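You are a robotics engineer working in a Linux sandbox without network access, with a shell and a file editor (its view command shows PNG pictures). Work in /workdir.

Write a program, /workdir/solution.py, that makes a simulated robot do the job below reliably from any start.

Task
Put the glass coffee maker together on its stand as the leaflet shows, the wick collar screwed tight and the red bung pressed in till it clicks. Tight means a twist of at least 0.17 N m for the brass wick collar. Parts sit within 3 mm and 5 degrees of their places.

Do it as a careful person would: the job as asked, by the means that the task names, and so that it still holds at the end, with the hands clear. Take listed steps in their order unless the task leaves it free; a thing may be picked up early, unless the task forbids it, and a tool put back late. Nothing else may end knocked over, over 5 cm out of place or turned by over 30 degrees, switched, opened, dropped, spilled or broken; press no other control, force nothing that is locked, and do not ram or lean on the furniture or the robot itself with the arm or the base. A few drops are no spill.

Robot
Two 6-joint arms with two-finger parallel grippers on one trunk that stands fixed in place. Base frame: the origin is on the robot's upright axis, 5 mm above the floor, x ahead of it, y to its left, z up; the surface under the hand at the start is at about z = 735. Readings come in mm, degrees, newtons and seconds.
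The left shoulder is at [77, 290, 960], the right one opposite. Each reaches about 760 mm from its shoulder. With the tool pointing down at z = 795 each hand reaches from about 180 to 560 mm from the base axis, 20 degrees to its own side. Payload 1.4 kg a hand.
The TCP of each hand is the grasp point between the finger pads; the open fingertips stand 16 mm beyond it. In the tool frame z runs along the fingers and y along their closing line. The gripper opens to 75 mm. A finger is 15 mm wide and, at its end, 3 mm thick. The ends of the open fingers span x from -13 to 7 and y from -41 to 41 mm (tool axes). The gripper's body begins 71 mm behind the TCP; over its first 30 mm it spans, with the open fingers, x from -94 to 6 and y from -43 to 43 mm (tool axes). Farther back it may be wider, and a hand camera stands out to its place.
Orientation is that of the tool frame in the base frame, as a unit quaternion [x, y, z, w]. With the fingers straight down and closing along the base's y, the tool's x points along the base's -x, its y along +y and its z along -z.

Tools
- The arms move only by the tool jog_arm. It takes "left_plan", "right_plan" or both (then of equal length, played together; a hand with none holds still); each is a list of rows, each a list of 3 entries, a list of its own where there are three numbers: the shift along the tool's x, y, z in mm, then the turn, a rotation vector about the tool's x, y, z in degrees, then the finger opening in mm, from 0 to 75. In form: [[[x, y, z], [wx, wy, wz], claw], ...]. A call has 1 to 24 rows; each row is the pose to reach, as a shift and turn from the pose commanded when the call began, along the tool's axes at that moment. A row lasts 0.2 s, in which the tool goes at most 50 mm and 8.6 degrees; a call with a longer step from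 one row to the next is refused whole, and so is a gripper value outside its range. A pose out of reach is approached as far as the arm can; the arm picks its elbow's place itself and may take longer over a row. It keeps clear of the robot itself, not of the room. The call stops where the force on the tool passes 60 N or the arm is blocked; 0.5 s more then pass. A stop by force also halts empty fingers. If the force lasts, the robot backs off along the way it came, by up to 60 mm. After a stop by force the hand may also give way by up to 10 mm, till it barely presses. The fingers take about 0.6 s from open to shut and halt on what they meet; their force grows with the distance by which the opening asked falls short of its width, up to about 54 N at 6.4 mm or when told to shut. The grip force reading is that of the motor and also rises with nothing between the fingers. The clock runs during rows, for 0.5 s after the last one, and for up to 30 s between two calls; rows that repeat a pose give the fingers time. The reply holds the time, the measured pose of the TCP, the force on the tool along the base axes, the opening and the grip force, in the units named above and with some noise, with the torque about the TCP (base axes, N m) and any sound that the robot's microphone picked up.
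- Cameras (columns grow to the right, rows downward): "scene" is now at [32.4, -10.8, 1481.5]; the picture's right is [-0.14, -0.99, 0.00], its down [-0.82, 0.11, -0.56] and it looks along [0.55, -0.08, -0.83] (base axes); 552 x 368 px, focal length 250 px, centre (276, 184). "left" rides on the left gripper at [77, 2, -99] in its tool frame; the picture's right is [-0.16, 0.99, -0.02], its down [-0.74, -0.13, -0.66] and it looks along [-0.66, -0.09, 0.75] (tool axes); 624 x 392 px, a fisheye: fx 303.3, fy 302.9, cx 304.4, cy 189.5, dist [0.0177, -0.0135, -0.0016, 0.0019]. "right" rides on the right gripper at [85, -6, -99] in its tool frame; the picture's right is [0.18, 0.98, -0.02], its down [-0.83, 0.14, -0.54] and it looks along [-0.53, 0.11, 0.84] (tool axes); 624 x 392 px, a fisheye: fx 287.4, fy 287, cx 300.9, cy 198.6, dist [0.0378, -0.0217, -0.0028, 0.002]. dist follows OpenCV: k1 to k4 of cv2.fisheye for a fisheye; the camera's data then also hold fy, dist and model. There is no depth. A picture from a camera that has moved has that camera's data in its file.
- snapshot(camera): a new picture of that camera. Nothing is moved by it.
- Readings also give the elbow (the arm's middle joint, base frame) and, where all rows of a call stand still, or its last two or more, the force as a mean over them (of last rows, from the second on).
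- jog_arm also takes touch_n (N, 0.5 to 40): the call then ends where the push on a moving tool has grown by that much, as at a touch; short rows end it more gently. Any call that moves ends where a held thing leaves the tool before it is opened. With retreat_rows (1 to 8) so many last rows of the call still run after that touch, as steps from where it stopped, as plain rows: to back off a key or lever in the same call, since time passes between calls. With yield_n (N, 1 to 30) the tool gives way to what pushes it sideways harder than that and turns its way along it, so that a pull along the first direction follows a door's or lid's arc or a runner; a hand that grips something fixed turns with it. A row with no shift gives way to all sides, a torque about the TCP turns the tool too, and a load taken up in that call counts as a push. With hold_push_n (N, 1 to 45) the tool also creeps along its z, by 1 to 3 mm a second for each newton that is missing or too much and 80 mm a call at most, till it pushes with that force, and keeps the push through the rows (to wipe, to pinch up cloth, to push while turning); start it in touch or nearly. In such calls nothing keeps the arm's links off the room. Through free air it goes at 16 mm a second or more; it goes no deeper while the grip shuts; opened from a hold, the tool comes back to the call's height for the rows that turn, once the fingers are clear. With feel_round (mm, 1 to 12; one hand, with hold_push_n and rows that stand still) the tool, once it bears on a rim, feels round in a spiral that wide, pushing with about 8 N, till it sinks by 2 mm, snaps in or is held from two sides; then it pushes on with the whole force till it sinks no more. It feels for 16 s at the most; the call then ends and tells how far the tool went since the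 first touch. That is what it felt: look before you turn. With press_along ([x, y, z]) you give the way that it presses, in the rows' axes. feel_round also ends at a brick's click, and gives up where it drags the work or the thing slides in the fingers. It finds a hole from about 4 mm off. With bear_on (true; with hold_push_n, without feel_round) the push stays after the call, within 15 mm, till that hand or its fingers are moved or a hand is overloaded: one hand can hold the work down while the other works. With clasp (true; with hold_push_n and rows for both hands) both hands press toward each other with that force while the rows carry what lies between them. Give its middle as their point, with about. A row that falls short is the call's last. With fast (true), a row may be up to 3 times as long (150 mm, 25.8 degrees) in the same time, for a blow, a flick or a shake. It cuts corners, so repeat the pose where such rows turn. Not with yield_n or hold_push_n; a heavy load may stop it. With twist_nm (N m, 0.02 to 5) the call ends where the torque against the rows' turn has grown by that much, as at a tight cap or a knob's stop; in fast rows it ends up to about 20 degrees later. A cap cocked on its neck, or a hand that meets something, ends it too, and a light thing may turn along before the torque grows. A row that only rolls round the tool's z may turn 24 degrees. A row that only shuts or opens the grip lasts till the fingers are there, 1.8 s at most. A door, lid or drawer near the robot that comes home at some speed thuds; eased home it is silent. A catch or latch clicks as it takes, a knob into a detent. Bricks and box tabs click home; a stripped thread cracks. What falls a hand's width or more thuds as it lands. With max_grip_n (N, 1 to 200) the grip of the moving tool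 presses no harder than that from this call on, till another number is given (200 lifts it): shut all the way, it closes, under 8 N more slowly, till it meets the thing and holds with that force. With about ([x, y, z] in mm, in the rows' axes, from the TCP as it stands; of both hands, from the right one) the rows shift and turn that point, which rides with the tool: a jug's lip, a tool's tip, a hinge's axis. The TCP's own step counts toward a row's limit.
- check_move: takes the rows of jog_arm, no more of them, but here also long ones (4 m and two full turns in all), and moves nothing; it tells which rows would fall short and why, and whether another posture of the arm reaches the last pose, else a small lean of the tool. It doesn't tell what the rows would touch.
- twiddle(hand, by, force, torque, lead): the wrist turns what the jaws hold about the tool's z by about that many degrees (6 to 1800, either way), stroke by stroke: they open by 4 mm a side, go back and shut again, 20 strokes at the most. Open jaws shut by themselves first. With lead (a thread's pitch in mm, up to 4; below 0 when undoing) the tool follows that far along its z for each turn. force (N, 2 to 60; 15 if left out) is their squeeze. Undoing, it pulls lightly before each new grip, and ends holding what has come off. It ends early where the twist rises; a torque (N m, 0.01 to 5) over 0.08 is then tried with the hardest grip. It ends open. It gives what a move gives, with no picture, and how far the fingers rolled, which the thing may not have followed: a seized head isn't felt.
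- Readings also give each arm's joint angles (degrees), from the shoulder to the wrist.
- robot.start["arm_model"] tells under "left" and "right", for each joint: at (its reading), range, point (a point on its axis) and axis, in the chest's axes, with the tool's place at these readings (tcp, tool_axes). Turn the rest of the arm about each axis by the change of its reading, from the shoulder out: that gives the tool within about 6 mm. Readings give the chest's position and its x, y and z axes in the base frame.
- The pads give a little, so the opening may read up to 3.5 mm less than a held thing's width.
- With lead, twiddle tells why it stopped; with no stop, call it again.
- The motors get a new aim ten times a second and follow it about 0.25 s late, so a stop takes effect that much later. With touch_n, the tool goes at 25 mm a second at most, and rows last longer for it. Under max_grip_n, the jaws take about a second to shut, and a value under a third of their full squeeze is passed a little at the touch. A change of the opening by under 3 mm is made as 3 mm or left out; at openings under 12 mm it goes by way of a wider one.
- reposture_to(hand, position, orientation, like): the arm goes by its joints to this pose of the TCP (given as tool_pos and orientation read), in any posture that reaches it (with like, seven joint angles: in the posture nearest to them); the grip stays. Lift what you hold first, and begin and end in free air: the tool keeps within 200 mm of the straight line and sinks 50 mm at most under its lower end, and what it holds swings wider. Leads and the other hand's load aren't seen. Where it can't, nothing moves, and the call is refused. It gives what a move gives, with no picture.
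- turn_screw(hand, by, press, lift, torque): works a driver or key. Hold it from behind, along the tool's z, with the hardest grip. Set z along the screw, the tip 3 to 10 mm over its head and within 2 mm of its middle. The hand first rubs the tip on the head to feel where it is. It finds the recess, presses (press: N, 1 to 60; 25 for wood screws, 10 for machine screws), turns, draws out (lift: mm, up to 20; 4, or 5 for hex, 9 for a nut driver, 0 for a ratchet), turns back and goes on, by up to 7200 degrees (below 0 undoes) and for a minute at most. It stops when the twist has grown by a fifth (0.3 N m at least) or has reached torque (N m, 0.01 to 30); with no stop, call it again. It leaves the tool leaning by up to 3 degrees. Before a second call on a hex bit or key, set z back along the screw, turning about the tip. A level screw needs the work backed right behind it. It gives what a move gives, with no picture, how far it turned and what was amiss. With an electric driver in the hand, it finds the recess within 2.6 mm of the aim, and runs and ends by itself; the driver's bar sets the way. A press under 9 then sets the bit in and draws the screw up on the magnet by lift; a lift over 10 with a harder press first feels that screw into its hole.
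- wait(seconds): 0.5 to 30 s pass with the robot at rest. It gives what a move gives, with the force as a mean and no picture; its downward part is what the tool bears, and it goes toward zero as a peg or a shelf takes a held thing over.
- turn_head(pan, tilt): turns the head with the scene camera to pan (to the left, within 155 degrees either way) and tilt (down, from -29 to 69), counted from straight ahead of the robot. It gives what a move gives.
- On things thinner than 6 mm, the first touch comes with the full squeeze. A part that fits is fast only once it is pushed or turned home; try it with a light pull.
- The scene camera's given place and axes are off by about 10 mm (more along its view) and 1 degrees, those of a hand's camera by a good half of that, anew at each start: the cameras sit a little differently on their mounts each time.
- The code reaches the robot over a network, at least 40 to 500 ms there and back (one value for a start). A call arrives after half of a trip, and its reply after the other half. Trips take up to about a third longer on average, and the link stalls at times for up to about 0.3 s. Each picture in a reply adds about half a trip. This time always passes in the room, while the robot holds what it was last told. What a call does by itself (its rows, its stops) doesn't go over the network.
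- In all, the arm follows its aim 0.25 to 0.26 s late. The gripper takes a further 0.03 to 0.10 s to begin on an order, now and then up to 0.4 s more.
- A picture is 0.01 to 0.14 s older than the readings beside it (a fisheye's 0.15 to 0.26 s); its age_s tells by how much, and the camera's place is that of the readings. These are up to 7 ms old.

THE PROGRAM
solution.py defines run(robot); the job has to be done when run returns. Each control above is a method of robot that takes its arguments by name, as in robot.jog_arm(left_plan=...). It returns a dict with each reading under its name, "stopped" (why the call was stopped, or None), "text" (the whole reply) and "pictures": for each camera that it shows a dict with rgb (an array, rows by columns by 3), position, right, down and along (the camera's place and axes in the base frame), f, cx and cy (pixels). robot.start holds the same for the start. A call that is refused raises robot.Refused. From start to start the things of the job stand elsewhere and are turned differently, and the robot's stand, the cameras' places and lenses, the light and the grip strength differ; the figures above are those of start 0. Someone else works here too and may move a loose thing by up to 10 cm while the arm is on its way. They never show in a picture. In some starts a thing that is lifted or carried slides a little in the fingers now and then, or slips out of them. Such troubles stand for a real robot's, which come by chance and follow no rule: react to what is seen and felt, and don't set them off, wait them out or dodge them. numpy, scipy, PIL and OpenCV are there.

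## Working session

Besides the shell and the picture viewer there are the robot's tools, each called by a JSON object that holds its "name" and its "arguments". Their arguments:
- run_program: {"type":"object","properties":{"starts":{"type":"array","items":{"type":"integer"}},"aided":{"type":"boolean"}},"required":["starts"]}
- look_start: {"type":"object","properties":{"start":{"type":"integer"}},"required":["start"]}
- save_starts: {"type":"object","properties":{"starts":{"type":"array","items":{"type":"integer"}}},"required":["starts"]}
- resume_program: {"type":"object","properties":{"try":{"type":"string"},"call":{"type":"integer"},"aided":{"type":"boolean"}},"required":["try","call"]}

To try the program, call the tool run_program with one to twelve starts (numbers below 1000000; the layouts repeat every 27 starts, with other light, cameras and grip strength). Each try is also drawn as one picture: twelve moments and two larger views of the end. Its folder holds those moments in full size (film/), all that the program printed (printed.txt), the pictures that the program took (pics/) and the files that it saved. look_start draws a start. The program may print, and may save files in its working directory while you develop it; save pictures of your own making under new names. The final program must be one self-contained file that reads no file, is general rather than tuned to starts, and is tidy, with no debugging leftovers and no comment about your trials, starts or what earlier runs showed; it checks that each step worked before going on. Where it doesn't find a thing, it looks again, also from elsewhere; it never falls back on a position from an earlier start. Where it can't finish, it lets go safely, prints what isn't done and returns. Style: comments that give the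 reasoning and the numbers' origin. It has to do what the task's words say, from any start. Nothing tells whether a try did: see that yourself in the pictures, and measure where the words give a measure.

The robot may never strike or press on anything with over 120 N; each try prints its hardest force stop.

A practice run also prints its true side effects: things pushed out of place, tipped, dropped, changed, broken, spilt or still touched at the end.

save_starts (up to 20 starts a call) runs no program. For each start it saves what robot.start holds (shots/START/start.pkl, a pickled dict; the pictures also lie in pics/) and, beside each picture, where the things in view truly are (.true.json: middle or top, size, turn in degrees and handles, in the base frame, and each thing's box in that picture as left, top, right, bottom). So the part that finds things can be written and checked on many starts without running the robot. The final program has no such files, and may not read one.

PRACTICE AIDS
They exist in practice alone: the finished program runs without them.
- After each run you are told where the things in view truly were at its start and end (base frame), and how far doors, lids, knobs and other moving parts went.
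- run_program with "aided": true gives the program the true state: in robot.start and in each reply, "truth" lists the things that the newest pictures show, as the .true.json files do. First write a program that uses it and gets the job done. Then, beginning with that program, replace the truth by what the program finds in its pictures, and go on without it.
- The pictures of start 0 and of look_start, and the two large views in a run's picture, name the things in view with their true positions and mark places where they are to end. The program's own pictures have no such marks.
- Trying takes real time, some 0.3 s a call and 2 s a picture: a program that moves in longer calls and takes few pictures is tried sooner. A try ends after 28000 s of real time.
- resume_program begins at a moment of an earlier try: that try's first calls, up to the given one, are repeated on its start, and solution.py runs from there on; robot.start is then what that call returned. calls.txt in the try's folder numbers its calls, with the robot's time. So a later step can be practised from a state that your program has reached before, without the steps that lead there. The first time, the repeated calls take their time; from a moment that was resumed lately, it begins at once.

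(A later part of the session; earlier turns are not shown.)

```bash
cd /workdir && cat src/55_search.py src/60_world.py src/70_rig.py
```

```text
# ------------------------------------------------------ searching the table

CELL = 2.0    # mm per cell of the maps of the table
# The circles (radius, height) by which each part is first picked out.
MARKS = {"stand": [(37, 84), (30.5, 84)], "collar": [(15, 0), (15, 12.5)], "burner": [(26, 0), (26, 23.2), (10, 38)],
         "bung": [(22, 14.3), (22, 26.7), (8, 26.7)], "lid": [(38, 6.6), (38, 9.6)],
         "globe": [(44.3, 42.5), (21.2, 93), (21.2, 122.3), (17.7, 125)], "funnel": [(36.7, 199), (36.7, 207), (33, 207)]}


class EdgeMaps:
    """The views laid onto level planes. At its own height a level circle is a circle in all of
    them and its edges add up; everything else lands somewhere different for each view."""

    def __init__(self, views, low, high):
        self.views, self.low, self.layers = views, np.array(low, float), {}
        self.coarse = np.ceil((np.array(high) - low) / (8 * CELL)).astype(int)

    def layer(self, height):
        """Mean edge direction per cell as a complex number at twice its angle, so that its sign drops out."""
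        if height not in self.layers:
            x, y = self.low[:, None, None] + CELL * (8 * np.indices(self.coarse) + 3.5)
            total, count, size = 0, 0, tuple(8 * self.coarse[::-1])
            for view in self.views:
                local = apply(inverse(view.T), np.dstack([x, y, np.full_like(x, height)]))
                pixels = cv2.resize(view.lens.project(local).astype(np.float32), size)
                seen = cv2.erode(cv2.remap(view.open.astype(np.float32), pixels, None, cv2.INTER_NEAREST), np.ones((3, 3)))
                colour = cv2.transform(sample(view.smooth, pixels), CHANNELS)
                gradient = cv2.Sobel(colour, -1, 0, 1, scale=0.125) + 1j * cv2.Sobel(colour, -1, 1, 0, scale=0.125)
                doubled = np.einsum("ijk,ijk->ij", gradient, gradient)
                total, count = total + seen * doubled / (np.abs(doubled) + FAINT_EDGE ** 2), count + seen
            self.layers[height] = total / (count + 0.1 * len(self.views))
        return self.layers[height]

    def score(self, name, foot):
        """How well the part's circles show round each cell, from 0 to 1."""
        total = 0
        for radius, height in MARKS[name]:
            offsets = np.arange(-(radius // CELL) - 3, radius // CELL + 4) * CELL
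            place = offsets[:, None] + 1j * offsets
            ring = np.exp(-0.5 * ((np.abs(place) - radius) / 1.2) ** 2)
            kernel = ring * np.exp(2j * np.angle(place)) / ring.sum()
            layer = self.layer(3 * round((foot + height) / 3))
            total = total + cv2.filter2D(layer.real, -1, kernel.real) + cv2.filter2D(layer.imag, -1, kernel.imag)
        return total / len(MARKS[name])

    def peaks(self, name, feet, count):
        """The best (score, position) pairs for a part whose foot is at one of these heights."""
        scores = np.array([self.score(name, foot) for foot in feet])
        best = scores.max(0)
        cells = np.argwhere(best == ndimage.maximum_filter(best, 9))
        cells = cells[np.argsort(-best[tuple(cells.T)])[:count]]
        return [(float(best[i, j]), np.r_[self.low + CELL * np.array([i, j]), feet[scores[:, i, j].argmax()]]) for i, j in cells]


# --------------------------------------------------------- room and planning

class Trouble(Exception):
    """A step that did not work out."""


@lru_cache(maxsize=None)
def gripper_points(width):
    """Points over the fingers and the gripper's body (tool axes)."""
    points = []
    for z in (14.2, 10, 5, 0, -6, -13.5, -21, -30, -38, -47, -57, -66):
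        far = np.interp(z, *FINGER_FAR_EDGE)
        for x in np.linspace(far, 6, int((6 - far) / 9) + 2):
            for y in (np.interp(z, *FINGER_SPLAY), np.interp(z, *FINGER_THICKNESS)):
                points += [(x, width / 2 + y, z), (x, -width / 2 - y, z)]
    body = np.stack(np.meshgrid(np.linspace(-94, 6, 9), np.linspace(-44, 44, 8), [-71, -86, -101]), -1).reshape(-1, 3)
    on_surface = (body[:, 2] == -71) | (np.abs(body[:, 1]) == 44) | (np.abs(body[:, 0] + 44) == 50)
    return np.vstack([points, body[on_surface]])


@lru_cache(maxsize=None)
def gripper_tree(width):
    return cKDTree(gripper_points(width))


def arm_balls(model, T, pivots):
    """Balls (centres, radii) round the camera, its bracket, the wrist and the forearm."""
    camera = model.camera()
    housing = apply(camera, [0, 0, -10])
    hand = [housing] + [(x, housing[1] * x / 70, -110) for x in (15, 30, 45, 60)] + [(-44, 0, -125), (-44, 0, -160)]
    forearm = np.linspace(pivots[3], pivots[2], 6)
    return np.vstack([apply(T, hand), (pivots[3] + pivots[4]) / 2, forearm]), np.array([16] + [8] * 4 + [38] * 3 + [48] * 6)


class World:
    """Where things are believed to be."""

    def __init__(self):
        # Until the table has been seen, everything below this height counts as taken: the tallest
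        # part, the funnel in its rack, stands 207 mm above a table at about 735.
        self.table = 960.0
        self.places = {}       # pose of each part that is not in a hand
        self.loose = set()     # the parts that stand free on the table
        self.fixtures = []     # (shape, pose) of the rack, which only has to be kept clear of
        self.clutter = None    # points seen on other things, such as the leaflet

    def obstacles(self, ignore=()):
        return [(SHAPES[name], T) for name, T in self.places.items() if name not in ignore] + self.fixtures

    def clearance(self, points, radii=0.0, ignore=()):
        """Least distance from these balls to anything but the things named."""
        room = np.hypot(points[:, 0], points[:, 1]) - 130    # the trunk
        if "table" not in ignore:
            room = np.minimum(room, points[:, 2] - self.table)
        if self.clutter is not None:    # a thing may reach 30 mm beyond the features on it
            room = np.minimum(room, self.clutter.query(points, distance_upper_bound=150)[0] - 30)
        least = (room - radii).min()
        for shape, T in self.obstacles(ignore):
            local = apply(inverse(T), points)
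            rough = np.maximum(np.hypot(local[:, 0], local[:, 1]) - shape.radius, local[:, 2] - shape.height) - radii
            near = rough < least
            if near.any():
                least = min(least, (shape.distance(local[near]) - np.broadcast_to(radii, near.shape)[near]).min())
        return float(least)


# ------------------------------------------------------------------- moving

OPEN = 75.0
ROWS = 24       # the most that a call takes
MARGIN = 22.0   # kept from things on the way: fast moves trail and cut corners by up to 15 mm
# From how the joints trail their aims, in free air and when bearing on the table: the springs
# (80 and 10 N m a radian, here per degree) and the degrees that friction holds each joint back.
STIFFNESS = np.radians([80, 80, 80, 10, 10, 10])
FRICTION = np.array([0.13, 0.3, 0.2, 0.17, 0.18, 0.17])


class Rig:
    """The robot as calibrated: where its hands truly are, and how to bring them somewhere."""

    def __init__(self, robot, world):
        self.robot, self.world, self.reply = robot, world, robot.start
        self.models = {hand: ArmModel(robot.start, hand) for hand in HANDS}
        self.motors = {hand: self.models[hand].read_joints(robot.start) for hand in HANDS}
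        self.aim = dict(self.motors)
        self.aim_unsure = dict.fromkeys(HANDS, False)
        # Per joint: the backlash taken up, and what the aim is ahead for friction and for the load.
        self.play, self.drag, self.bias = ({hand: np.zeros(6) for hand in HANDS} for _ in range(3))
        self.opening = dict.fromkeys(HANDS, OPEN)    # as last ordered
        self.loads = {}                              # per hand, the held part's name and pose in the tool frame

    def call(self, name, **arguments):
        self.reply = getattr(self.robot, name)(**arguments)
        for hand in HANDS:
            motors = self.models[hand].read_joints(self.reply)
            self.play[hand] = np.clip(self.play[hand] + motors - self.motors[hand], -BACKLASH, BACKLASH)
            self.motors[hand] = motors
        return self.reply

    def joints(self, hand):
        return self.motors[hand] - self.play[hand]

    def tool(self, hand):
        return self.models[hand].true_chain(self.joints(hand))[0]

    def held(self, hand):
        """Pose of the part in the hand."""
        return self.tool(hand) @ self.loads[hand][1]

    def width(self, hand):
        return self.reply[hand + "_width"]

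    def look(self, hand):
        self.call("wait", seconds=0.5)    # a picture is up to 0.26 s old, so the arm must have been still
        picture, model = self.robot.snapshot(camera=hand)["pictures"][hand], self.models[hand]
        # The camera's place is given more finely than the joints' angles.
        self.motors[hand] = model.invert(camera_pose(picture) @ inverse(model.mount), self.motors[hand])
        return View(hand, picture, self.models, {h: self.joints(h) for h in HANDS}, {h: self.width(h) for h in HANDS}, self.loads)

    # ---- what is free

    def solve(self, hand, T, guess=None, slack=3.0):
        """Motor angles for a true pose that keep off the joints' limits, or None."""
        model = self.models[hand]
        if guess is None:
            # Elbow up, arm turned toward the target, wrist rolled to the hand's heading.
            azimuth = bearing(T[:3, 3] - model.base)
            guess = [azimuth * model.axes[0][2], 35, 95, 0, 90, np.clip(wrap(hand_yaw(T) - azimuth), -100, 100)]
        joints = model.solve(T, guess)
        return joints if joints is not None and model.slack(joints) >= slack else None

    def clearance(self, hand, joints, width=None, touching=()):
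        """Least distance of the arm and its load from the room and the other arm.

        The fingers and the load may come as near as they like to the things named in touching.
        """
        T, pivots, _ = self.models[hand].true_chain(joints)
        points = gripper_points(round(self.width(hand) if width is None else width))
        fingers, body = points[points[:, 2] > -70], points[points[:, 2] <= -70]
        if hand in self.loads:
            name, grip = self.loads[hand]
            fingers = np.vstack([fingers, apply(grip, SHAPES[name].surface)])
        centres, radii = arm_balls(self.models[hand], T, pivots)
        groups = ((apply(T, fingers), 0.0, touching), (np.vstack([centres, apply(T, body)]), np.r_[radii, np.zeros(len(body))], ()))
        return min(min(self.world.clearance(points, radii, ignore), self.arm_gap(OTHER[hand], self.motors[OTHER[hand]], points, radii))
                   for points, radii, ignore in groups)

    def arm_gap(self, hand, joints, points, radii):
        """Least distance from some balls to an arm in a posture, and to what it holds."""
        T, pivots, _ = self.models[hand].true_chain(joints)
        centres, sizes = arm_balls(self.models[hand], T, pivots)
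        gaps = (np.linalg.norm(points[:, None] - centres, axis=-1) - sizes).min(1)
        gaps = np.minimum(gaps, gripper_tree(round(self.width(hand))).query(apply(inverse(T), points), distance_upper_bound=200)[0] - 3)
        if hand in self.loads:
            name, grip = self.loads[hand]
            gaps = np.minimum(gaps, SHAPES[name].distance(apply(inverse(T @ grip), points)))
        return float((gaps - radii).min())

    def route(self, hand, goal):
        """Postures that lead to the goal: straight if that is free, else over and behind things."""
        start, model = self.motors[hand], self.models[hand]
        ends = np.array([model.true_chain(joints)[0][:3, 3] for joints in (start, goal)])
        tight = np.array([self.clearance(hand, joints) for joints in (start, goal)])
        tight = tight - 0.3 * np.abs(tight) - 1

        def is_free(first, last):
            # The margin asked for grows with the distance from the ends, where it may be tight.
            sweep = np.abs(np.radians(last - first)) @ [700, 700, 500, 300, 220, 130]    # mm that any point moves at most
            share = 0.0
            while share < 1:
                joints = first + share * (last - first)
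                room = self.clearance(hand, joints)
                if room < min(MARGIN, *(tight + 0.15 * np.linalg.norm(ends - model.true_chain(joints)[0][:3, 3], axis=1))):
                    return False
                share += np.clip(room - MARGIN / 2, 8.0, 80.0) / max(sweep, 1e-6)
            return True

        def detours(joints):
            T = model.true_chain(joints)[0]
            back = unit((model.base - T[:3, 3]) * [1, 1, 0])
            for up, behind in ((50, 0), (0, 60), (70, 60), (130, 20), (0, 150), (130, 110), (220, 40), (220, 140), (320, 80), (320, 200)):
                via = self.solve(hand, shifted(T, up * UP + behind * back), joints)
                if via is not None and is_free(joints, via):
                    yield via

        if is_free(start, goal):
            return [goal]
        ways = [[a, b, goal] for a, b in product([start, *detours(start)], [goal, *detours(goal)])]
        for way in sorted(ways, key=lambda way: np.abs(np.diff([start] + way, axis=0))[:, :4].sum()):
            if is_free(way[0], way[1]):
                return way
        return None

    # ---- moves

    def jog(self, hand, aims, **options):
        """Send postures as rows; False if the robot stopped. Rows count from the last aim, so that is kept track of."""
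        model = self.models[hand]
        for first in range(0, len(aims), ROWS):
            origin, batch = inverse(model.chain(self.aim[hand])[0]), aims[first:first + ROWS]
            steps = [origin @ model.chain(aim)[0] for aim in batch]
            rows = [[T[:3, 3].tolist(), turn_of(T[:3, :3]).tolist(), self.opening[hand]] for T in steps]
            reply = self.call("jog_arm", **{hand + "_plan": rows}, **options)
            self.aim[hand] = batch[-1]
            if reply["stopped"] or any("out of reach" in key for key in reply):
                # The robot has put its aim about where the arm is.
                self.aim[hand], self.aim_unsure[hand] = self.motors[hand], True
                return False
        return True

    def sweep(self, hand, aims, pace):
        """Rows through these aims at so many mm each (a fifth as many degrees), easing in and out if fast."""
        marks = np.vstack([aims[:1]] + [np.linspace(a, b, int(np.abs(b - a).max() / 3) + 2)[1:] for a, b in zip(aims[:-1], aims[1:])])
        poses = [self.models[hand].chain(mark)[0] for mark in marks]
        length = np.cumsum([0] + [max(distance, 5 * angle, 1e-6) for distance, angle in map(apart, poses[:-1], poses[1:])])
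        weights = np.ones(int(length[-1] / pace) + 1)
        if pace > 12 and length[-1] > 12:
            weights = np.r_[0.4, weights, 0.4]
        along = np.cumsum(weights) / weights.sum() * length[-1]
        return list(np.stack([np.interp(along, length, angles) for angles in marks.T], 1))

    def lead(self, hand, postures):
        """Aims that bring the motors to these postures: each joint's is ahead by what its friction takes."""
        aims, last = [], self.motors[hand]
        for posture in postures:
            self.drag[hand] = np.where(np.abs(posture - last) > 0.05, FRICTION * np.sign(posture - last), self.drag[hand])
            aims.append(posture + self.bias[hand] + self.drag[hand])
            last = posture
        return aims

    def adapt(self, hand):
        """In free air, what the arm is still off its aim comes from its load: allow for it from now on."""
        if self.aim_unsure[hand]:
            self.aim[hand], self.aim_unsure[hand] = self.motors[hand] + self.bias[hand] + self.drag[hand], False
        lag = self.aim[hand] - self.motors[hand] - self.drag[hand]
        self.bias[hand] = self.bias[hand] + 0.6 * (lag - self.bias[hand])

    def travel(self, hand, goal, way=None):
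        """Bring the arm to a posture by a free way."""
        way = way or self.route(hand, goal)
        if way is None:
            raise Trouble(f"no free way for the {hand} arm")
        aims, pace = [self.aim[hand]] + self.lead(hand, way), 24 if hand in self.loads else 38
        rows = [row for leg in zip(aims[:-1], aims[1:]) for row in self.sweep(hand, np.array(leg), pace)]
        if not self.jog(hand, rows) or np.abs(self.motors[hand] - goal).max() > 6:
            raise Trouble(f"the {hand} arm did not get through")
        self.adapt(hand)

    def follow(self, hand, poses, pace, force=(0, 0, 0), point=(0, 0, 0), **options):
        """Go through true poses while bearing with a force at a point of the tool frame.

        The joints are springs of very unlike stiffness, so an aim straight beyond the point would
        push askew. Each joint's aim is instead ahead by just the torque that the force asks of it.
        """
        postures, torques = [self.motors[hand]], []
        for target in poses:
            joints = self.solve(hand, target, postures[-1], slack=-3)
            if joints is None:
                raise Trouble(f"out of the {hand} arm's reach")
            T, pivots, axes = self.models[hand].true_chain(joints)
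            postures.append(joints + self.play[hand])
            torques.append(np.cross(axes, apply(T, point) - pivots) @ force / 1000)
        aims = np.array(self.lead(hand, postures[1:])) + np.array(torques) / STIFFNESS
        return self.jog(hand, self.sweep(hand, np.vstack([self.aim[hand], aims]), pace), **options)

    def move(self, hand, target, pace=10.0, free=True):
        """Go straight to a true pose; free says that nothing is touched there."""
        start = self.tool(hand)
        distance, angle = apart(start, target)
        count = int(max(distance / 10, angle / 5)) + 1
        if not self.follow(hand, [between(start, target, (n + 1) / count) for n in range(count)], pace):
            raise Trouble(f"the {hand} hand was stopped")
        if free:
            self.adapt(hand)

    def settle(self, hand, target, tolerance=0.7):
        """The joints stick and slip by about a millimetre, so try until the tool is near enough."""
        for attempt in range(8):
            distance, angle = apart(self.tool(hand), target)
            if max(distance, angle) < tolerance * (1 + 0.1 * attempt):
                return
            self.move(hand, target)

    def grip(self, hand, opening, **options):
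        """Order an opening, wait for the fingers and return the width that they reach."""
        self.opening[hand] = float(opening)
        self.jog(hand, [self.aim[hand]] * 4, **options)
        return self.width(hand)
```

```bash
cd /workdir && cat src/80_sight.py
```

```text
# ------------------------------------------------------------------ looking

# The left hand's poses (x, y, z, yaw, pitch; mirrored for the right) from which the table is first
# seen. They stay above everything, and vary every joint so that its offset shows.
SURVEY = [(300, 470, 1030, -35, 20), (250, 330, 1030, -5, 5), (400, 380, 1030, -35, 20), (380, 300, 1090, -30, 60),
          (330, 230, 1120, -10, 30), (500, 200, 1040, -25, 35), (520, 50, 1070, 10, 55), (400, 100, 1030, 15, 20),
          (330, 0, 1040, -65, 20), (270, 130, 1030, -20, 10), (260, 220, 1030, 25, 12)]
REST = (250, 450, 1020, -10, 25)                 # out of the other arm's way, off the table
TABLE_AREA = ((220, -560), (720, 520))           # all of the table that the hands reach
TABLE_HEIGHTS = np.arange(708, 765, 3)           # 735, give or take the robot's stand and the calibration
# The rack, measured from pictures: the height of each part's foot in it, its posts' radius and
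# height, and their distance.
RACK_FOOT = {"funnel": 15.0, "rod": 17.0}
RACK_POSTS = {"funnel": cylinder(15, 114), "rod": cylinder(12, 45)}
RACK_BOARD, RACK_SPAN = cylinder(40, 17), 90.0
CLEAR_SIGHT = unit([-0.33, 0.0, 0.94])    # the middle of what a hand's camera sees past its fingertips (tool axes)
GOOD_SHARE, ENOUGH_EDGES = 0.42, 25       # on a bare table a fit finds a third of its edges at the most


def hand_pose(hand, x, y, z, yaw, pitch):
    return pose([x, y * SIDE[hand], z], hand_axes(yaw * SIDE[hand], pitch))


def middle(name, T):
    return apply(T, [0, 0, SHAPES[name].height / 2])


def nearest_views(views, point, count):
    seeing = [view for view in views if view.sees(point[None])[0]]
    return sorted(seeing, key=lambda view: np.linalg.norm(view.T[:3, 3] - point))[:count]


class Sight:
    """Finding the parts, and measuring them with the hands' cameras."""

    def __init__(self, rig):
        self.rig, self.world = rig, rig.world

    def sighting(self, view, name, frame=BASE):
        held = [(SHAPES[part], view.hands[hand] @ grip) for hand, (part, grip) in view.loads.items() if part != name]
        return view, frame, self.world.obstacles([name]) + held

    def fit(self, name, start, spread, views):
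        return fit_shape(SHAPES[name], start, spread, [self.sighting(view, name) for view in views])

    def rest(self, hand):
        if apart(self.rig.tool(hand), hand_pose(hand, *REST))[0] > 30:
            self.rig.travel(hand, self.rig.solve(hand, hand_pose(hand, *REST)))

    # ---- the first look

    def tour(self):
        """Views from all the survey's poses, one arm after the other."""
        views = []
        for hand in HANDS:
            self.rest(hand)
        for hand in HANDS:
            for place in SURVEY:
                joints = self.rig.solve(hand, hand_pose(hand, *place), slack=0)
                if joints is not None:
                    self.rig.travel(hand, joints)
                    views.append(self.rig.look(hand))
            self.rest(hand)
        return views

    def survey(self):
        rig = self.rig
        for hand in HANDS:
            start = rig.tool(hand)[:3, 3]
            rig.move(hand, pose([*start[:2], max(start[2], 1020)], hand_axes(0, 20)), pace=25)
        views = self.tour()
        self.find_parts(views, self.calibrate(views))

    def calibrate(self, views):
        """Returns the points of the room that were seen."""
        models = self.rig.models
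        mounts = {hand: fit_mount(models[hand], [view for view in views if view.name == hand]) for hand in HANDS}
        for hand in HANDS:
            models[hand].error[CAMERA] = mounts[hand][0]
        for view in views:
            view.place()
            view.mask_gripper()
        points, sightings = adjust_bundle(models, views, mounts)
        if min(sightings.values()) < 150 or min(mount[2] for mount in mounts.values()) < 0.6:
            raise Trouble("the cameras could not be calibrated")
        return points

    def find_parts(self, views, points):
        world, maps = self.world, EdgeMaps(views, *TABLE_AREA)
        # A part also answers to another's circles, but less well than that one does itself.
        found, peaks = {}, [(*peak, name) for name in MARKS for peak in maps.peaks(name, TABLE_HEIGHTS, 4)]
        for score, place, name in sorted(peaks, key=lambda peak: -peak[0]):
            if score > 0.25 and name not in found and all(np.linalg.norm(place - other) > 40 for other in found.values()):
                found[name] = place
        if len(found) < len(MARKS):
            raise Trouble("cannot find the " + " and the ".join(set(MARKS) - set(found)))
        found["funnel"][2] += RACK_FOOT["funnel"]
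        world.places = {name: pose(place) for name, place in found.items()}

        def best_of(name, starts, spread):
            fits = [self.fit(name, T, spread, nearest_views(views, middle(name, T), 5)) for T in starts]
            world.places[name] = max(fits, key=lambda fit: fit.share * min(fit.count, 100)).T

        def refine(rise):
            for name, T in world.places.items():
                spread = [2, 2, rise, 0, 0, 2 * (name == "stand")]
                world.places[name] = self.fit(name, T, spread, nearest_views(views, middle(name, T), 10)).T

        best_of("stand", [spun(world.places["stand"], yaw) for yaw in range(0, 360, 15)], [1, 1, 1.5, 0, 0, 6])
        best_of("rod", [pose(found["funnel"] + RACK_SPAN * heading(yaw)) for yaw in range(0, 360, 10)], [6, 6, 2, 0, 0, 0])
        refine(3)
        points = apply(self.level(), points)
        for view in views:
            view.place()
        refine(0.3)
        world.loose = set(world.places) - {"stand", *RACK_POSTS}
        feet = {name: np.r_[world.places[name][:2, 3], world.table] for name in RACK_POSTS}
        world.fixtures = [(RACK_POSTS[name], pose(foot)) for name, foot in feet.items()]
        world.fixtures += [(RACK_BOARD, pose(foot)) for foot in np.linspace(*feet.values(), 3)]
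        # What else stands on the table shows as features in company; a lone one is a false match.
        points = points[(points[:, 2] > world.table + 60) & (np.abs(points[:, :2]).max(1) < 950)]
        points = points[[world.clearance(point[None]) > 25 for point in points]]
        points = points[cKDTree(points).query(points, 4)[0][:, 3] < 50]
        world.clutter = cKDTree(points) if len(points) else None

    def level(self):
        """The features leave a common tilt of both arms open; the parts' feet, on a level table, settle it."""
        world = self.world
        feet = np.array([T[:3, 3] - RACK_FOOT.get(name, 0) * UP for name, T in world.places.items()])
        centre = feet.mean(0)
        slope = np.linalg.lstsq(feet[:, :2] - centre[:2], feet[:, 2] - centre[2], rcond=None)[0]
        R = turn(np.degrees([-slope[1], slope[0], 0]))
        change = pose(centre - R @ centre, R)
        for model in self.rig.models.values():
            footing = change @ model.footing()
            model.error[FOOTING] = np.r_[apply(footing, model.points[0]) - model.points[0], turn_of(footing[:3, :3])[:2]]
        world.table = centre[2]
        for name, T in world.places.items():
            world.places[name] = pose([*T[:2, 3], world.table + RACK_FOOT.get(name, 0)], T[:3, :3])
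        return change

    # ---- keeping track

    def viewpoints(self, hand, points, count, pitches, distances, through=()):
        """Postures in which the hand's camera sees the points, and from sides that together tell their depth."""
        rig, model, centre = self.rig, self.rig.models[hand], np.mean(points, 0)
        other, radial, found = OTHER[hand], bearing(centre - model.base), []
        for yaw, pitch in product(range(-75, 76, 15), pitches):
            R = hand_axes(radial + yaw, pitch)
            for distance in distances:
                eye = centre - distance * R @ CLEAR_SIGHT
                joints = rig.solve(hand, pose(eye - R @ model.camera()[:3, 3], R), slack=5)
                if joints is None or rig.clearance(hand, joints) < MARGIN + 8:
                    continue
                lines = np.linspace(points, np.broadcast_to(eye, np.shape(points)), 30)[3:].reshape(-1, 3)
                if rig.arm_gap(other, rig.motors[other], lines[len(lines) // 4:], 0.0) > 8 and self.world.clearance(lines, 0.0, ("table", *through)) > 8:
                    across = np.eye(3) - np.outer(R @ CLEAR_SIGHT, R @ CLEAR_SIGHT)
                    found.append((joints, (across + 0.02 * np.eye(3)) / distance ** 2))
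                    break
        chosen, information = [], np.zeros((3, 3))
        if len(found) > 1 and count > 1:
            chosen = list(max(combinations(range(len(found)), 2), key=lambda pair: -np.trace(np.linalg.inv(sum(found[n][1] for n in pair)))))
        while len(chosen) < min(count, len(found)):
            information = sum(found[n][1] for n in chosen)
            chosen.append(min(set(range(len(found))) - set(chosen), key=lambda n: np.trace(np.linalg.inv(information + found[n][1]))))
        return [found[n][0] for n in chosen]

    def watch(self, hand, points, count=2, pitches=(25, 40, 55, 68), distances=(190, 225, 265, 320), through=()):
        """Views of some points by an empty hand."""
        views = []
        if self.rig.opening[hand] != OPEN:
            self.rig.grip(hand, OPEN)
        postures = self.viewpoints(hand, points, count, pitches, distances, through)
        for joints in sorted(postures, key=lambda joints: np.abs(joints - self.rig.motors[hand])[:3].sum()):
            way = self.rig.route(hand, joints)
            if way:
                self.rig.travel(hand, joints, way)
                views.append(self.rig.look(hand))
        return views

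    def confirm(self, name, views):
        """Whether the views show the part about where it is believed to be; if so its place is refined."""
        fit = self.fit(name, self.world.places[name], [2.5, 2.5, 1.5, 0, 0, 0], views)
        if fit.share < GOOD_SHARE or fit.count < ENOUGH_EDGES:
            return False
        self.world.places[name] = fit.T
        return True

    def search(self, name):
        """Look for a loose part that is no longer where it was: round that place first, then everywhere."""
        world = self.world
        last = np.r_[world.places.pop(name)[:2, 3], world.table]
        hand = min(set(HANDS) - set(self.rig.loads), key=lambda hand: np.linalg.norm(last - self.rig.models[hand].base))
        # It may now be anywhere within 10 cm, so that much is kept clear of.
        world.fixtures.append((cylinder(100 + SHAPES[name].radius, SHAPES[name].height), pose(last)))
        try:
            self.rig.move(hand, shifted(self.rig.tool(hand), max(0, world.table + SHAPES[name].height + 70 - self.rig.tool(hand)[2, 3]) * UP), pace=20)
            views = self.watch(hand, [last + 140 * UP], 4, (5, 15, 25), (200, 260))
        finally:
            world.fixtures.pop()
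        for area in ((last[:2] - 170, last[:2] + 170), TABLE_AREA):
            for score, place in EdgeMaps(views, *area).peaks(name, [world.table], 5):
                world.places[name] = pose(place)
                if score > 0.2 and world.clearance(middle(name, pose(place))[None], ignore=("table", name)) > 8:
                    if self.confirm(name, nearest_views(views, middle(name, pose(place)), 6)):
                        return
                del world.places[name]
            views = self.tour() if area is not TABLE_AREA else views
        raise Trouble(f"cannot find the {name} again")

    def measure_grip(self, hand, view, spread):
        """Fit the pose of the held part in the hand's own picture."""
        name, grip = self.rig.loads[hand]
        return fit_shape(SHAPES[name], grip, spread, [self.sighting(view, name, view.hands[hand])], apply(inverse(grip), [0, 0, 5]))

    def relate(self, name, start, spread, host, level, views, pivot=(0, 0, 0)):
        """Fit a part in views that also show the top of another, which they are first lined up on.

        What is wrong with a camera's pose moves both parts alike in its picture, and drops out.
        """
        sightings, place = [], self.world.places[host]
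        for view in views:
            _, _, others = self.sighting(view, host)
            anchor = fit_shape(Upper(SHAPES[host], level), place, [3, 3, 3, 0, 0, 0], [(view, BASE, others)])
            if anchor.share > GOOD_SHARE and anchor.count >= ENOUGH_EDGES:
                sightings.append(self.sighting(view, name, anchor.T @ inverse(place)))
        return fit_shape(SHAPES[name], start, spread, sightings, pivot) if sightings else Fit(start, 0.0, 0)
```

```bash
cd /workdir && cat src/85_handle.py dev/h.py dev/x6.py dev/x7.py dev/x8.py dev/vw.py
```

```text
# ----------------------------------------------------------------- handling

# How each part is held: the height above its foot and the depth along the tool's z at which the
# pads meet it, its width there, the opening for the approach, the squeeze (N; glass gets little),
# the lift that frees it, and the hand's pitches, best first. Steep hands don't reach high or far;
# flat ones, beyond 50 degrees, have their camera on the table when they take a low part.
Hold = namedtuple("Hold", "height depth width opening squeeze lift pitches")
HOLDS = {
    "collar": Hold(11.0, 8, 30.0, 52, 200, 35, (0, 15, 30, 42)),
    "burner": Hold(14.0, 8, 52.0, 75, 30, 35, (25, 12, 38, 0, 46)),
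    "globe": Hold(107.0, 2, 42.4, 68, 30, 35, (50, 40, 58, 66, 74)),
    "bung": Hold(23.5, 8, 44.0, 66, 20, 35, (36, 44, 26, 50, 15)),
    "funnel": Hold(154.0, 2, 72.0, 75, 25, 118, (70, 62, 78, 86)),
    "rod": Hold(90.0, 8, 13.2, 36, 25, 48, (58, 52, 65, 72, 80)),
    "lid": Hold(27.0, 8, 22.0, 46, 25, 35, (44, 50, 36, 25)),
}
# Where each part goes: onto which other, the height of its foot in that one's frame when home,
# how much higher it is when its tip is level with the mouth, and the height above which the other's
# edges belong to that mouth. All follow from the shapes.
Seat = namedtuple("Seat", "host height entry mouth")
SEATS = {
    "collar": Seat("burner", 35.0, 3.0, 20.0),
    "globe": Seat("stand", 75.0, 9.0, 74.0),
    "bung": Seat("globe", 110.7, 14.3, 92.0),
    "funnel": Seat("bung", -73.3, 100.0, 14.0),
    "rod": Seat("funnel", 82.5, 109.5, 183.0),
    "lid": Seat("funnel", 185.4, 6.6, 183.0),
}
HOVER = 20.0    # how far above the mouth a part arrives
Plan = namedtuple("Plan", "score hand pitch")


def nominal_grip(name, pitch):
    """The part's pose in the tool frame when it is taken as intended."""
    hold, R = HOLDS[name], hand_axes(0, pitch)
    return inverse(pose(hold.height * UP - hold.depth * R[:, 2], R))


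def backed(T, distance):
    return shifted(T, -distance * T[:3, 2])


def carrying(grip, position, yaw):
    """The tool pose, with about that yaw, that has the held part upright at a position."""
    return spun(pose(position), yaw - hand_yaw(inverse(grip))) @ inverse(grip)


class Handler:
    """Taking parts, putting them down and fitting them together."""

    def __init__(self, rig, sight):
        self.rig, self.sight, self.world = rig, sight, rig.world

    # ---- planning

    def stance(self, hand, name, grip, position, rise, touching):
        """Score and tool pose of the best heading for a hand to have a part at a place.

        It must also reach the part raised by rise, and the pose from which the open hand comes in.
        """
        rig, best = self.rig, (-np.inf, None)
        radial = bearing(position - rig.models[hand].base)
        for offset in (0, 15, -15, 30, -30, 45, -45, 60, -60):
            T = carrying(grip, position, radial + offset)
            postures = [rig.solve(hand, T)]
            for other in (shifted(T, rise * UP), backed(T, 60)):
                postures.append(None if postures[-1] is None else rig.solve(hand, other, postures[0]))
            if postures[-1] is None:
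                continue
            room = min(rig.clearance(hand, joints, HOLDS[name].opening, ("table", name, *touching)) for joints in postures)
            score = min(room, 20) + min(*map(rig.models[hand].slack, postures), 14) - abs(offset) / 15
            if room > 4 and score > best[0]:
                best = (score, T)
            if best[0] > 33 - abs(offset) / 15:
                break
        return best

    def plan(self, name, source, goal, rise, touching=(), hands=HANDS, pitches=None):
        """The best hand and pitch with which to carry a part from one place to another, or None."""
        plans = []
        for hand, (rank, pitch) in product(hands, enumerate(pitches or HOLDS[name].pitches)):
            grip = nominal_grip(name, pitch)
            score = self.stance(hand, name, grip, source, HOLDS[name].lift, touching)[0]
            if score > -np.inf:
                score = min(score, self.stance(hand, name, grip, goal, rise, touching)[0])
                plans.append(Plan(score - 1.5 * rank, hand, pitch))
        best = max(plans, default=None)
        return best if best and best.score > -np.inf else None

    def free_spots(self, name, around):
        """Places on the table with room for a part, the nearest to a point first. They lie among
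        the places where parts were found, so that there is surely table under them."""
        spots = np.array([(x, y, self.world.table) for x in range(330, 500, 20) for y in range(-330, 331, 20)])
        room = np.array([self.world.clearance(spot[None] + 10 * UP, ignore=("table", name)) for spot in spots]) - SHAPES[name].radius
        cost = np.linalg.norm(spots - around, axis=1) - 3 * np.minimum(room, 55)
        return [spots[n] for n in np.argsort(cost) if room[n] > 22]

    # ---- taking and leaving

    def pick(self, name, plan, touching=()):
        """Take a part and lift it. False if it was not there or did not stay in the hand."""
        rig, world, hold, hand = self.rig, self.world, HOLDS[name], plan.hand
        self.sight.rest(OTHER[hand])
        grip = nominal_grip(name, plan.pitch)
        yaw = hand_yaw(self.stance(hand, name, grip, world.places[name][:3, 3], hold.lift, touching)[1])
        rig.grip(hand, hold.opening)
        rig.travel(hand, rig.solve(hand, backed(carrying(grip, world.places[name][:3, 3], yaw), 60)))
        # Each look is from nearer and leaves less way to go by dead reckoning.
        for back in (25, 0):
            if not self.sight.confirm(name, [rig.look(hand)]):
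                self.sight.search(name)
                return False
            target = backed(carrying(grip, world.places[name][:3, 3], yaw), back)
            rig.move(hand, target, pace=6)
            rig.settle(hand, target)
        if abs(rig.grip(hand, 0, max_grip_n=hold.squeeze) + 1.5 - hold.width) > 3.5:    # the pads give by up to 3.5 mm
            self.withdraw(hand, hold.opening)
            return False
        grip = inverse(rig.tool(hand)) @ world.places.pop(name)
        grip[:3, 3] -= [0, apply(grip, hold.height * UP)[1], 0]    # the pads have centred it
        rig.loads[hand] = name, grip
        world.loose.discard(name)
        fit = self.sight.measure_grip(hand, rig.look(hand), [1, 0.5, 1, 0.5, 0.5, 0])
        start = rig.tool(hand)
        rig.move(hand, shifted(start, 6 * UP), pace=3)
        rig.move(hand, shifted(start, hold.lift * UP), pace=6)
        return True

    def withdraw(self, hand, opening):
        self.rig.grip(hand, opening)
        self.rig.move(hand, backed(self.rig.tool(hand), 60), pace=8)

    def release(self, hand):
        name = self.rig.loads[hand][0]
        self.world.places[name] = self.rig.held(hand)
        del self.rig.loads[hand]
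        self.rig.bias[hand] = np.zeros(6)
        self.withdraw(hand, HOLDS[name].opening)

    def bring(self, hand, position, rise, touching=()):
        """Carry the held part to rise above a position; returns the hand's yaw there."""
        rig = self.rig
        name, grip = rig.loads[hand]
        T = self.stance(hand, name, grip, position, rise, touching)[1]
        if T is None:
            raise Trouble(f"no room to put the {name} down")
        rig.travel(hand, rig.solve(hand, shifted(T, rise * UP)))
        return hand_yaw(T)

    def lower(self, hand, position, yaw, pace=3.0):
        self.rig.move(hand, carrying(self.rig.loads[hand][1], position, yaw), pace, free=False)

    def hold_at(self, hand, position, yaw):
        self.rig.settle(hand, carrying(self.rig.loads[hand][1], position, yaw))

    def put(self, hand, position, touching=()):
        """Stand the held part on something flat."""
        name = self.rig.loads[hand][0]
        yaw = self.bring(hand, position, 30, touching)
        self.hold_at(hand, position + 6 * UP, yaw)
        self.lower(hand, position - 2.5 * UP, yaw)
        self.release(hand)
        self.world.places[name] = pose([*self.world.places[name][:2, 3], position[2]])
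        self.world.loose.add(name)

    def fetch(self, name, goal, rise, touching=(), hands=HANDS, pitches=None):
        """Get a part into a hand that can take it to the goal, by way of another place on the table if none can at once."""
        world = self.world
        for _ in range(6):
            source = world.places[name][:3, 3]
            plan = self.plan(name, source, goal, rise, touching, hands, pitches)
            if plan:
                if self.pick(name, plan, touching):
                    return plan.hand
                continue
            for spot in self.free_spots(name, np.array([360, 0.5 * goal[1], world.table]))[:40]:
                plan = self.plan(name, spot, goal, rise, touching, hands, pitches) and self.plan(name, source, spot, 30)
                if plan:
                    if self.pick(name, plan):
                        self.put(plan.hand, spot)
                    break
            else:
                raise Trouble(f"no hand reaches the {name}")
        raise Trouble(f"cannot get hold of the {name}")

    # ---- fitting

    def home(self, name):
        seat = SEATS[name]
        return apply(self.world.places[seat.host], seat.mouth * UP) + (seat.height - seat.mouth) * UP

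    def line_up(self, hand):
        """Measure the held part against the mouth below it, with the other hand's camera and its own."""
        rig, (name, grip) = self.rig, self.rig.loads[hand]
        seat, held = SEATS[name], self.rig.held(hand)
        points = [self.home(name) + seat.entry * UP, held[:3, 3] + (SHAPES[name].height > 100) * 90 * UP]
        views = self.sight.watch(OTHER[hand], points, through=(seat.host,)) + [rig.look(hand)]
        sway = 1.5 if SHAPES[name].height > 50 else 0.3
        fit = self.sight.relate(name, held, [3, 3, 3, sway, sway, 0], seat.host, seat.mouth, views, HOLDS[name].height * UP)
        if fit.share < GOOD_SHARE:
            raise Trouble(f"cannot see the {name} over the {seat.host}")
        rig.loads[hand] = name, inverse(rig.tool(hand)) @ fit.T
# dev harness appended after src: recording
import pickle,time
np.set_printoptions(precision=2,suppress=True,linewidth=200)
def tpose(t): return pose(t['centre'][:2]+[t['foot_top_z'][0]],turn([0,0,t['yaw']+90]))@pose([12.1,0,0]) if 'stand' in t['name'] else pose(t['centre'][:2]+[t['foot_top_z'][0]])
class Spy:
    def __init__(s,robot): s.robot=robot;s.start=robot.start;s.Refused=robot.Refused;s.n=0;s.truth={};s.log=[];s.fresh=[];s.note(robot.start)
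    def note(s,r):
        for t in r.get('truth') or []: s.truth[t['name'].split()[-1]]=t
    def __getattr__(s,name):
        def f(**k):
            r=getattr(s.robot,name)(**k);s.n+=1;s.note(r)
            if name=='snapshot': s.last=r['pictures'][k['camera']];s.fresh=[t['name'].split()[-1] for t in r.get('truth') or []]
            s.log.append((name,k,{a:b for a,b in r.items() if a!='pictures'}))
            extra={a:b for a,b in r.items() if not a.startswith(('left_','right_','chest','head','text','truth','pictures','time_s','stopped in','stops so far','taken')) and 'joints allow' not in a and b is not None}
            if extra: log('   !',s.n,extra)
            return r
        return f
LOG=open('dbg.txt','w');KEEP=[]
def log(*a): print(*a,file=LOG,flush=True)
def nameof(sh): return next((n for n,s in SHAPES.items() if s is sh),None) or '^'+nameof(sh.shape)
_fit=fit_shape;QUIET=[False]
def fit_shape(shape,start,spread,sightings,pivot=(0,0,0)):
    f=_fit(shape,start,spread,sightings,pivot)
    if not QUIET[0]:
        log('     fit %-8s'%nameof(shape),[getattr(s[0],'no',-1) for s in sightings],'d',(apply(f.T,pivot)-apply(start,pivot)).round(1),'rot',turn_of(f.T[:3,:3]@start[:3,:3].T).round(1),'share %.2f n %d'%(f.share,f.count))
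        KEEP.append(('fit',nameof(shape),getattr(shape,'level',None),start,spread,pivot,f.T,[(getattr(v,'no',-1),fr,[(n,T) for s,T in o for n in SHAPES if SHAPES[n] is s]) for v,fr,o in sightings]))
    return f
_look=Rig.look
def look(s,h):
    v=_look(s,h);v.no=s.robot.n
    KEEP.append(('view',v.no,h,s.robot.last,v.joints,v.widths,v.loads));return v
Rig.look=look
def trace(cls,*names):
    for n in names:
        def mk(f,n):
            def g(s,*a,**k):
                r=getattr(s,'rig',s);log(f'{r.robot.n} {r.reply["time_s"]:.0f}s >{n}',*[x.round(1) if isinstance(x,np.ndarray) and x.ndim==1 else x for x in a if not(isinstance(x,(list,np.ndarray)) and np.ndim(x)!=1) and not (isinstance(x,list) and x and isinstance(x[0],View))])
                return f(s,*a,**k)
            return g
        if hasattr(cls,n): setattr(cls,n,mk(getattr(cls,n),n))
trace(Handler,'pick','put','release','bring','fetch','line_up','lower');trace(Sight,'search','watch')
def say(r,h,tag=''):
    T=r.tool(h);p=r.reply
    log(f"{r.robot.n} {p['time_s']:6.1f} {tag:10s} p",T[:3,3].round(1),'z',(T[:3,2]*57.3).round(1),'yaw %.1f'%hand_yaw(T),'F',p[h+'_force'],'M',p[h+'_wrist_torque'],'w',p[h+'_width'],p[h+'_grasp_force'],*(('held',r.held(h)[:3,3].round(1)) if h in r.loads else ()))
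def tell(r,*names):
    for n in names:
        t=r.robot.truth.get(n)
        if t: log('      truth',n,'' if n in r.robot.fresh else '(old)',t['centre'],'yaw',t['yaw'],'tilt',t['tilt'],t['foot_top_z'])
def state(r):
    w=r.world
    return dict(start=r.first,err={h:r.models[h].error for h in HANDS},rig={k:getattr(r,k) for k in 'motors aim aim_unsure play drag bias opening loads'.split()},reply={k:v for k,v in r.reply.items() if k!='pictures'},
      table=w.table,places=w.places,loose=w.loose,fixtures=[(s.radius,s.height,T) for s,T in w.fixtures],clutter=None if w.clutter is None else np.array(w.clutter.data),truth=r.robot.truth,n=r.robot.n)
def mark(r,tag): pickle.dump(state(r),open(f'state_{tag}.pkl','wb'));log('== mark',tag,'call',r.robot.n);print('mark',tag,r.robot.n)
def restore(robot,path):
    d=pickle.load(open(path,'rb'));w=World();r=Rig(type('R0',(),dict(start=d['start'])),w);r.robot=robot;r.first=d['start'];r.reply=d['reply']
    for h in HANDS: r.models[h].error[:]=d['err'][h]
    for k,v in d['rig'].items(): setattr(r,k,v)
    w.table,w.places,w.loose=d['table'],d['places'],d['loose'];w.fixtures=[(cylinder(a,b),T) for a,b,T in d['fixtures']];w.clutter=None if d['clutter'] is None else cKDTree(d['clutter'])
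    robot.truth=d['truth'];robot.n=d['n'];return r
def begin(robot,path=None):
    spy=Spy(robot)
    if path: r=restore(spy,path)
    else: r=Rig(spy,World());r.first=robot.start
    return r
def finish(r): pickle.dump((r.first,{h:r.models[h].error for h in HANDS},KEEP,r.robot.log),open('keep.pkl','wb'))
def run(robot):
    r=begin(robot);S=Sight(r);H=Handler(r,S)
    try:
        QUIET[0]=True;S.survey();QUIET[0]=False;mark(r,'survey')
        n='globe';seat=SEATS[n];h=H.fetch(n,H.home(n),seat.entry+HOVER,(seat.host,));mark(r,'picked');say(r,h)
        yaw=H.bring(h,H.home(n),seat.entry+HOVER,(seat.host,));H.hold_at(h,H.home(n)+(seat.entry+8)*UP,yaw);say(r,h)
        H.line_up(h);tell(r,n,'stand');H.hold_at(h,H.home(n)+(seat.entry+3)*UP,yaw);say(r,h);r.look(OTHER[h]);tell(r,n,'stand');log(H.home(n))
        H.lower(h,H.home(n)-2*UP,yaw);say(r,h);r.look(OTHER[h]);tell(r,n)
        H.release(h);r.look(h);tell(r,n);mark(r,'globe')
    finally: finish(r)
def run(robot):
    r=begin(robot,'/workdir/runs/016_start5/state_globe.pkl');S=Sight(r);H=Handler(r,S);w=r.world
    try:
        w.places['globe']=pose(H.home('globe')+UP)
        n='bung';seat=SEATS[n];h=H.fetch(n,H.home(n),seat.entry+HOVER,(seat.host,));say(r,h)
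        yaw=H.bring(h,H.home(n),seat.entry+HOVER,(seat.host,));H.hold_at(h,H.home(n)+(seat.entry+8)*UP,yaw);say(r,h)
        H.line_up(h);tell(r,n,'globe');H.hold_at(h,H.home(n)+(seat.entry+3)*UP,yaw);say(r,h);r.look(OTHER[h]);tell(r,n,'globe');log(H.home(n));mark(r,'over')
        H.lower(h,H.home(n)+4*UP,yaw,1.5);say(r,h);r.look(OTHER[h]);tell(r,n,'globe')
        G=carrying(r.loads[h][1],H.home(n)+4*UP,yaw)
        for F in (2,4,6,9,12):
            r.follow(h,[G],6,-F*UP,apply(r.loads[h][1],[0,0,23]));say(r,h,f'F{F}')
        r.look(OTHER[h]);tell(r,n,'globe');r.follow(h,[r.tool(h)],6);say(r,h)
        H.release(h);r.look(h);tell(r,n,'globe');mark(r,'bung')
    finally: finish(r)
def run(robot):
    r=begin(robot,'/workdir/runs/017_start5/state_bung.pkl');S=Sight(r);H=Handler(r,S);w=r.world
    try:
        h='right';S.rest(h);S.rest('left');top=H.home('bung')+26.7*UP;r.grip(h,26,max_grip_n=200)
        for pitch in (15,20,25,30,35):
            R=hand_axes(bearing(top-r.models[h].base),pitch);tip=np.array([5.5,0,14.2]);G=pose(top-R@tip,R)
            if r.solve(h,shifted(G,25*UP),slack=2) is not None: break
        log(pitch,np.linalg.norm((top-r.models[h].base)[:2]))
        r.travel(h,r.solve(h,shifted(G,25*UP),slack=2));r.settle(h,shifted(G,4*UP));r.look(h);r.move(h,shifted(G,-2*UP),2,free=False);say(r,h)
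        G=r.tool(h);mark(r,'touch')
        for F in (4,8,12,16,20,24,28,32,36,40,44):
            ok=r.follow(h,[G],12,-F*UP,tip);say(r,h,f'F{F}');log('     lag',(r.aim[h]-r.motors[h]).round(1))
            if not ok: break
        r.look(h);tell(r,'bung','globe')
        r.follow(h,[G],12);say(r,h);r.move(h,shifted(G,30*UP));say(r,h);r.look(h);tell(r,'bung','globe');mark(r,'pressed')
    finally: finish(r)
exec(open('/workdir/dev/lib.py').read())
def tpose(t): return pose(t['centre'][:2]+[t['foot_top_z'][0]],turn([0,0,t['yaw']+90]))@pose([12.1,0,0]) if 'stand' in t['name'] else pose(t['centre'][:2]+[t['foot_top_z'][0]])
def loads(run):
    st,L,truth=pickle.load(open(f'{run}/survey.pkl','rb'));M={h:ArmModel(st,h) for h in HANDS}
    return st,M,[View(l['name'],l['picture'],M,l['joints'],l['widths']) for l in L],truth
def grid(ims,cols,out='v/a.png'):
    H=max(i.shape[0] for i in ims);W=max(i.shape[1] for i in ims);rows=-(-len(ims)//cols)
    g=np.zeros((rows*H,cols*W,3),np.uint8)
    for k,i in enumerate(ims): g[k//cols*H:k//cols*H+i.shape[0],k%cols*W:k%cols*W+i.shape[1]]=i
    cv2.imwrite(out,g[...,::-1])
def lab(im,t):
    im=np.ascontiguousarray(im);cv2.putText(im,str(t),(4,14),0,0.5,(255,255,0),1);return im
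def bright(im,g=0.7): return (255*(im/255.)**g).astype(np.uint8)
def overlay(v,items,half=None,others=(),size=400,dots=True):
    shape,T=items[0];c=v.pixels(apply(T,[0,0,shape.height/2]))
    if half is None: half=1.25*max(shape.radius*1.2,shape.height/2)*300/np.linalg.norm(T[:3,3]-v.T[:3,3])
    sc=size/2/half
    A=np.array([[-sc,0,size/2+sc*c[0]],[0,-sc,size/2+sc*c[1]]]) if v.name!='scene' else np.array([[sc,0,size/2-sc*c[0]],[0,sc,size/2-sc*c[1]]])
    im=bright(cv2.warpAffine(v.rgb,A,(size,size),flags=cv2.INTER_CUBIC)).copy()
    for k,(shape,T) in enumerate(items if dots else []):
        P,_=visible_edges(v,shape,T,list(others)+[it for j,it in enumerate(items) if j!=k])
        for p in v.pixels(apply(T,P))@A[:,:2].T+A[:,2]: cv2.circle(im,tuple(np.round(p*16).astype(int)),14,(0,255,0) if k==0 else (0,255,255),-1,cv2.LINE_AA,4)
    return im
I4=np.eye(4)
def calibrated(s):
    run=glob.glob(f'runs/01[45]_start{s}')[0];st,M,V,truth=loads(run);E,X=pickle.load(open(f'{run}/cal.pkl','rb'))
    for h in HANDS: M[h].error[:]=E[h]
    for v in V: v.place();v.mask_gripper()
    return st,M,V,truth,X
def offline(s):
    run=glob.glob(f'runs/01[45]_start{s}')[0];st,L,truth=pickle.load(open(f'{run}/survey.pkl','rb'))
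    r=Rig(type('R0',(),dict(start=st)),World());V=[View(l['name'],l['picture'],r.models,l['joints'],l['widths']) for l in L]
    return r,Sight(r),V,truth
def align(A,B):
    a,b=A.mean(0),B.mean(0);c=((A-a)[:,0]+1j*(A-a)[:,1]).conj()@((B-b)[:,0]+1j*(B-b)[:,1]);R=turn([0,0,np.degrees(np.angle(c))]);return pose(b-R@a,R)
```

View /workdir/start0/pics/000_scene.png

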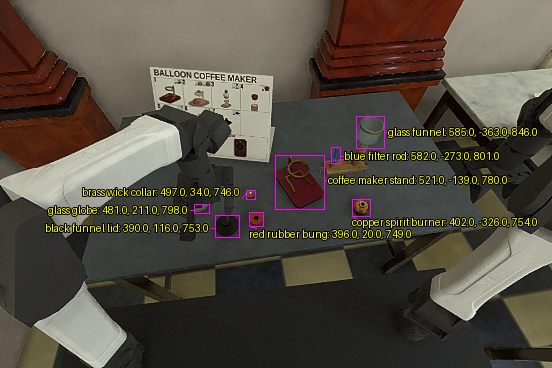

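```bash
cd /workdir && ls runs runs/018_start5 v | head -120; cat dev/lib.py; cat shots/0/pics/000_scene.true.json 2>/dev/null | head -c 3000
```

```text
runs:
002_start0
003_start0
004_start0
004_start5
005_start0
005_start5
006_start5
007_start5
008_start5
009_start5
010_start0
010_start5
011_start1
011_start2
011_start3
011_start4
012_start1
012_start2
012_start3
012_start4
013_start5
014_start0
014_start1
014_start2
014_start3
014_start4
014_start5
015_start10
015_start11
015_start12
015_start13
015_start6
015_start7
015_start8
015_start9
016_start5
017_start5
018_start5

runs/018_start5:
calls.txt
dbg.txt
film
film.png
keep.pkl
pics
printed.txt
solution.py
state_pressed.pkl
state_touch.pkl

v:
a.png
b.png
c.png
m.png
scenes0.png
scenes6.png
import glob,pickle,sys,time,os
import numpy as np
np.set_printoptions(precision=2,suppress=True,linewidth=200)
for _f in sorted(glob.glob('/workdir/src/*.py')): exec(compile(open(_f).read(),_f,'exec'))
{"time_s": 0.0, "things": [{"name": "coffee maker stand", "centre": [521.0, -139.0, 780.0], "size": [116.0, 170.0, 90.0], "yaw": -68.0, "tilt": 0, "foot_top_z": [735.0, 825.0], "box": [275, 155, 324, 209]}, {"name": "copper spirit burner", "centre": [402.0, -326.0, 754.0], "size": [52.0, 52.0, 38.0], "yaw": -110.0, "tilt": 0, "foot_top_z": [735.0, 773.0], "box": [352, 199, 370, 216]}, {"name": "glass globe", "centre": [481.0, 211.0, 798.0], "size": [88.0, 83.0, 125.0], "yaw": -94.0, "tilt": 0, "foot_top_z": [735.0, 860.0], "box": [194, 204, 209, 213]}, {"name": "glass funnel", "centre": [585.0, -363.0, 846.0], "size": [74.0, 74.0, 192.0], "yaw": -88.0, "tilt": 0, "foot_top_z": [750.0, 942.0], "box": [356, 116, 384, 148]}, {"name": "blue filter rod", "centre": [582.0, -273.0, 801.0], "size": [22.0, 22.0, 98.0], "yaw": -88.0, "tilt":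 0, "foot_top_z": [752.0, 850.0], "box": [331, 147, 340, 163]}, {"name": "black funnel lid", "centre": [390.0, 116.0, 753.0], "size": [76.0, 76.0, 35.0], "yaw": -119.0, "tilt": 0, "foot_top_z": [735.0, 770.0], "box": [215, 215, 239, 237]}, {"name": "brass wick collar", "centre": [497.0, 34.0, 746.0], "size": [30.0, 30.0, 22.0], "yaw": -81.0, "tilt": 0, "foot_top_z": [735.0, 757.0], "box": [246, 190, 255, 199]}, {"name": "red rubber bung", "centre": [396.0, 20.0, 749.0], "size": [44.0, 44.0, 27.0], "yaw": -116.0, "tilt": 0, "foot_top_z": [735.0, 762.0], "box": [249, 212, 263, 226]}]}
```

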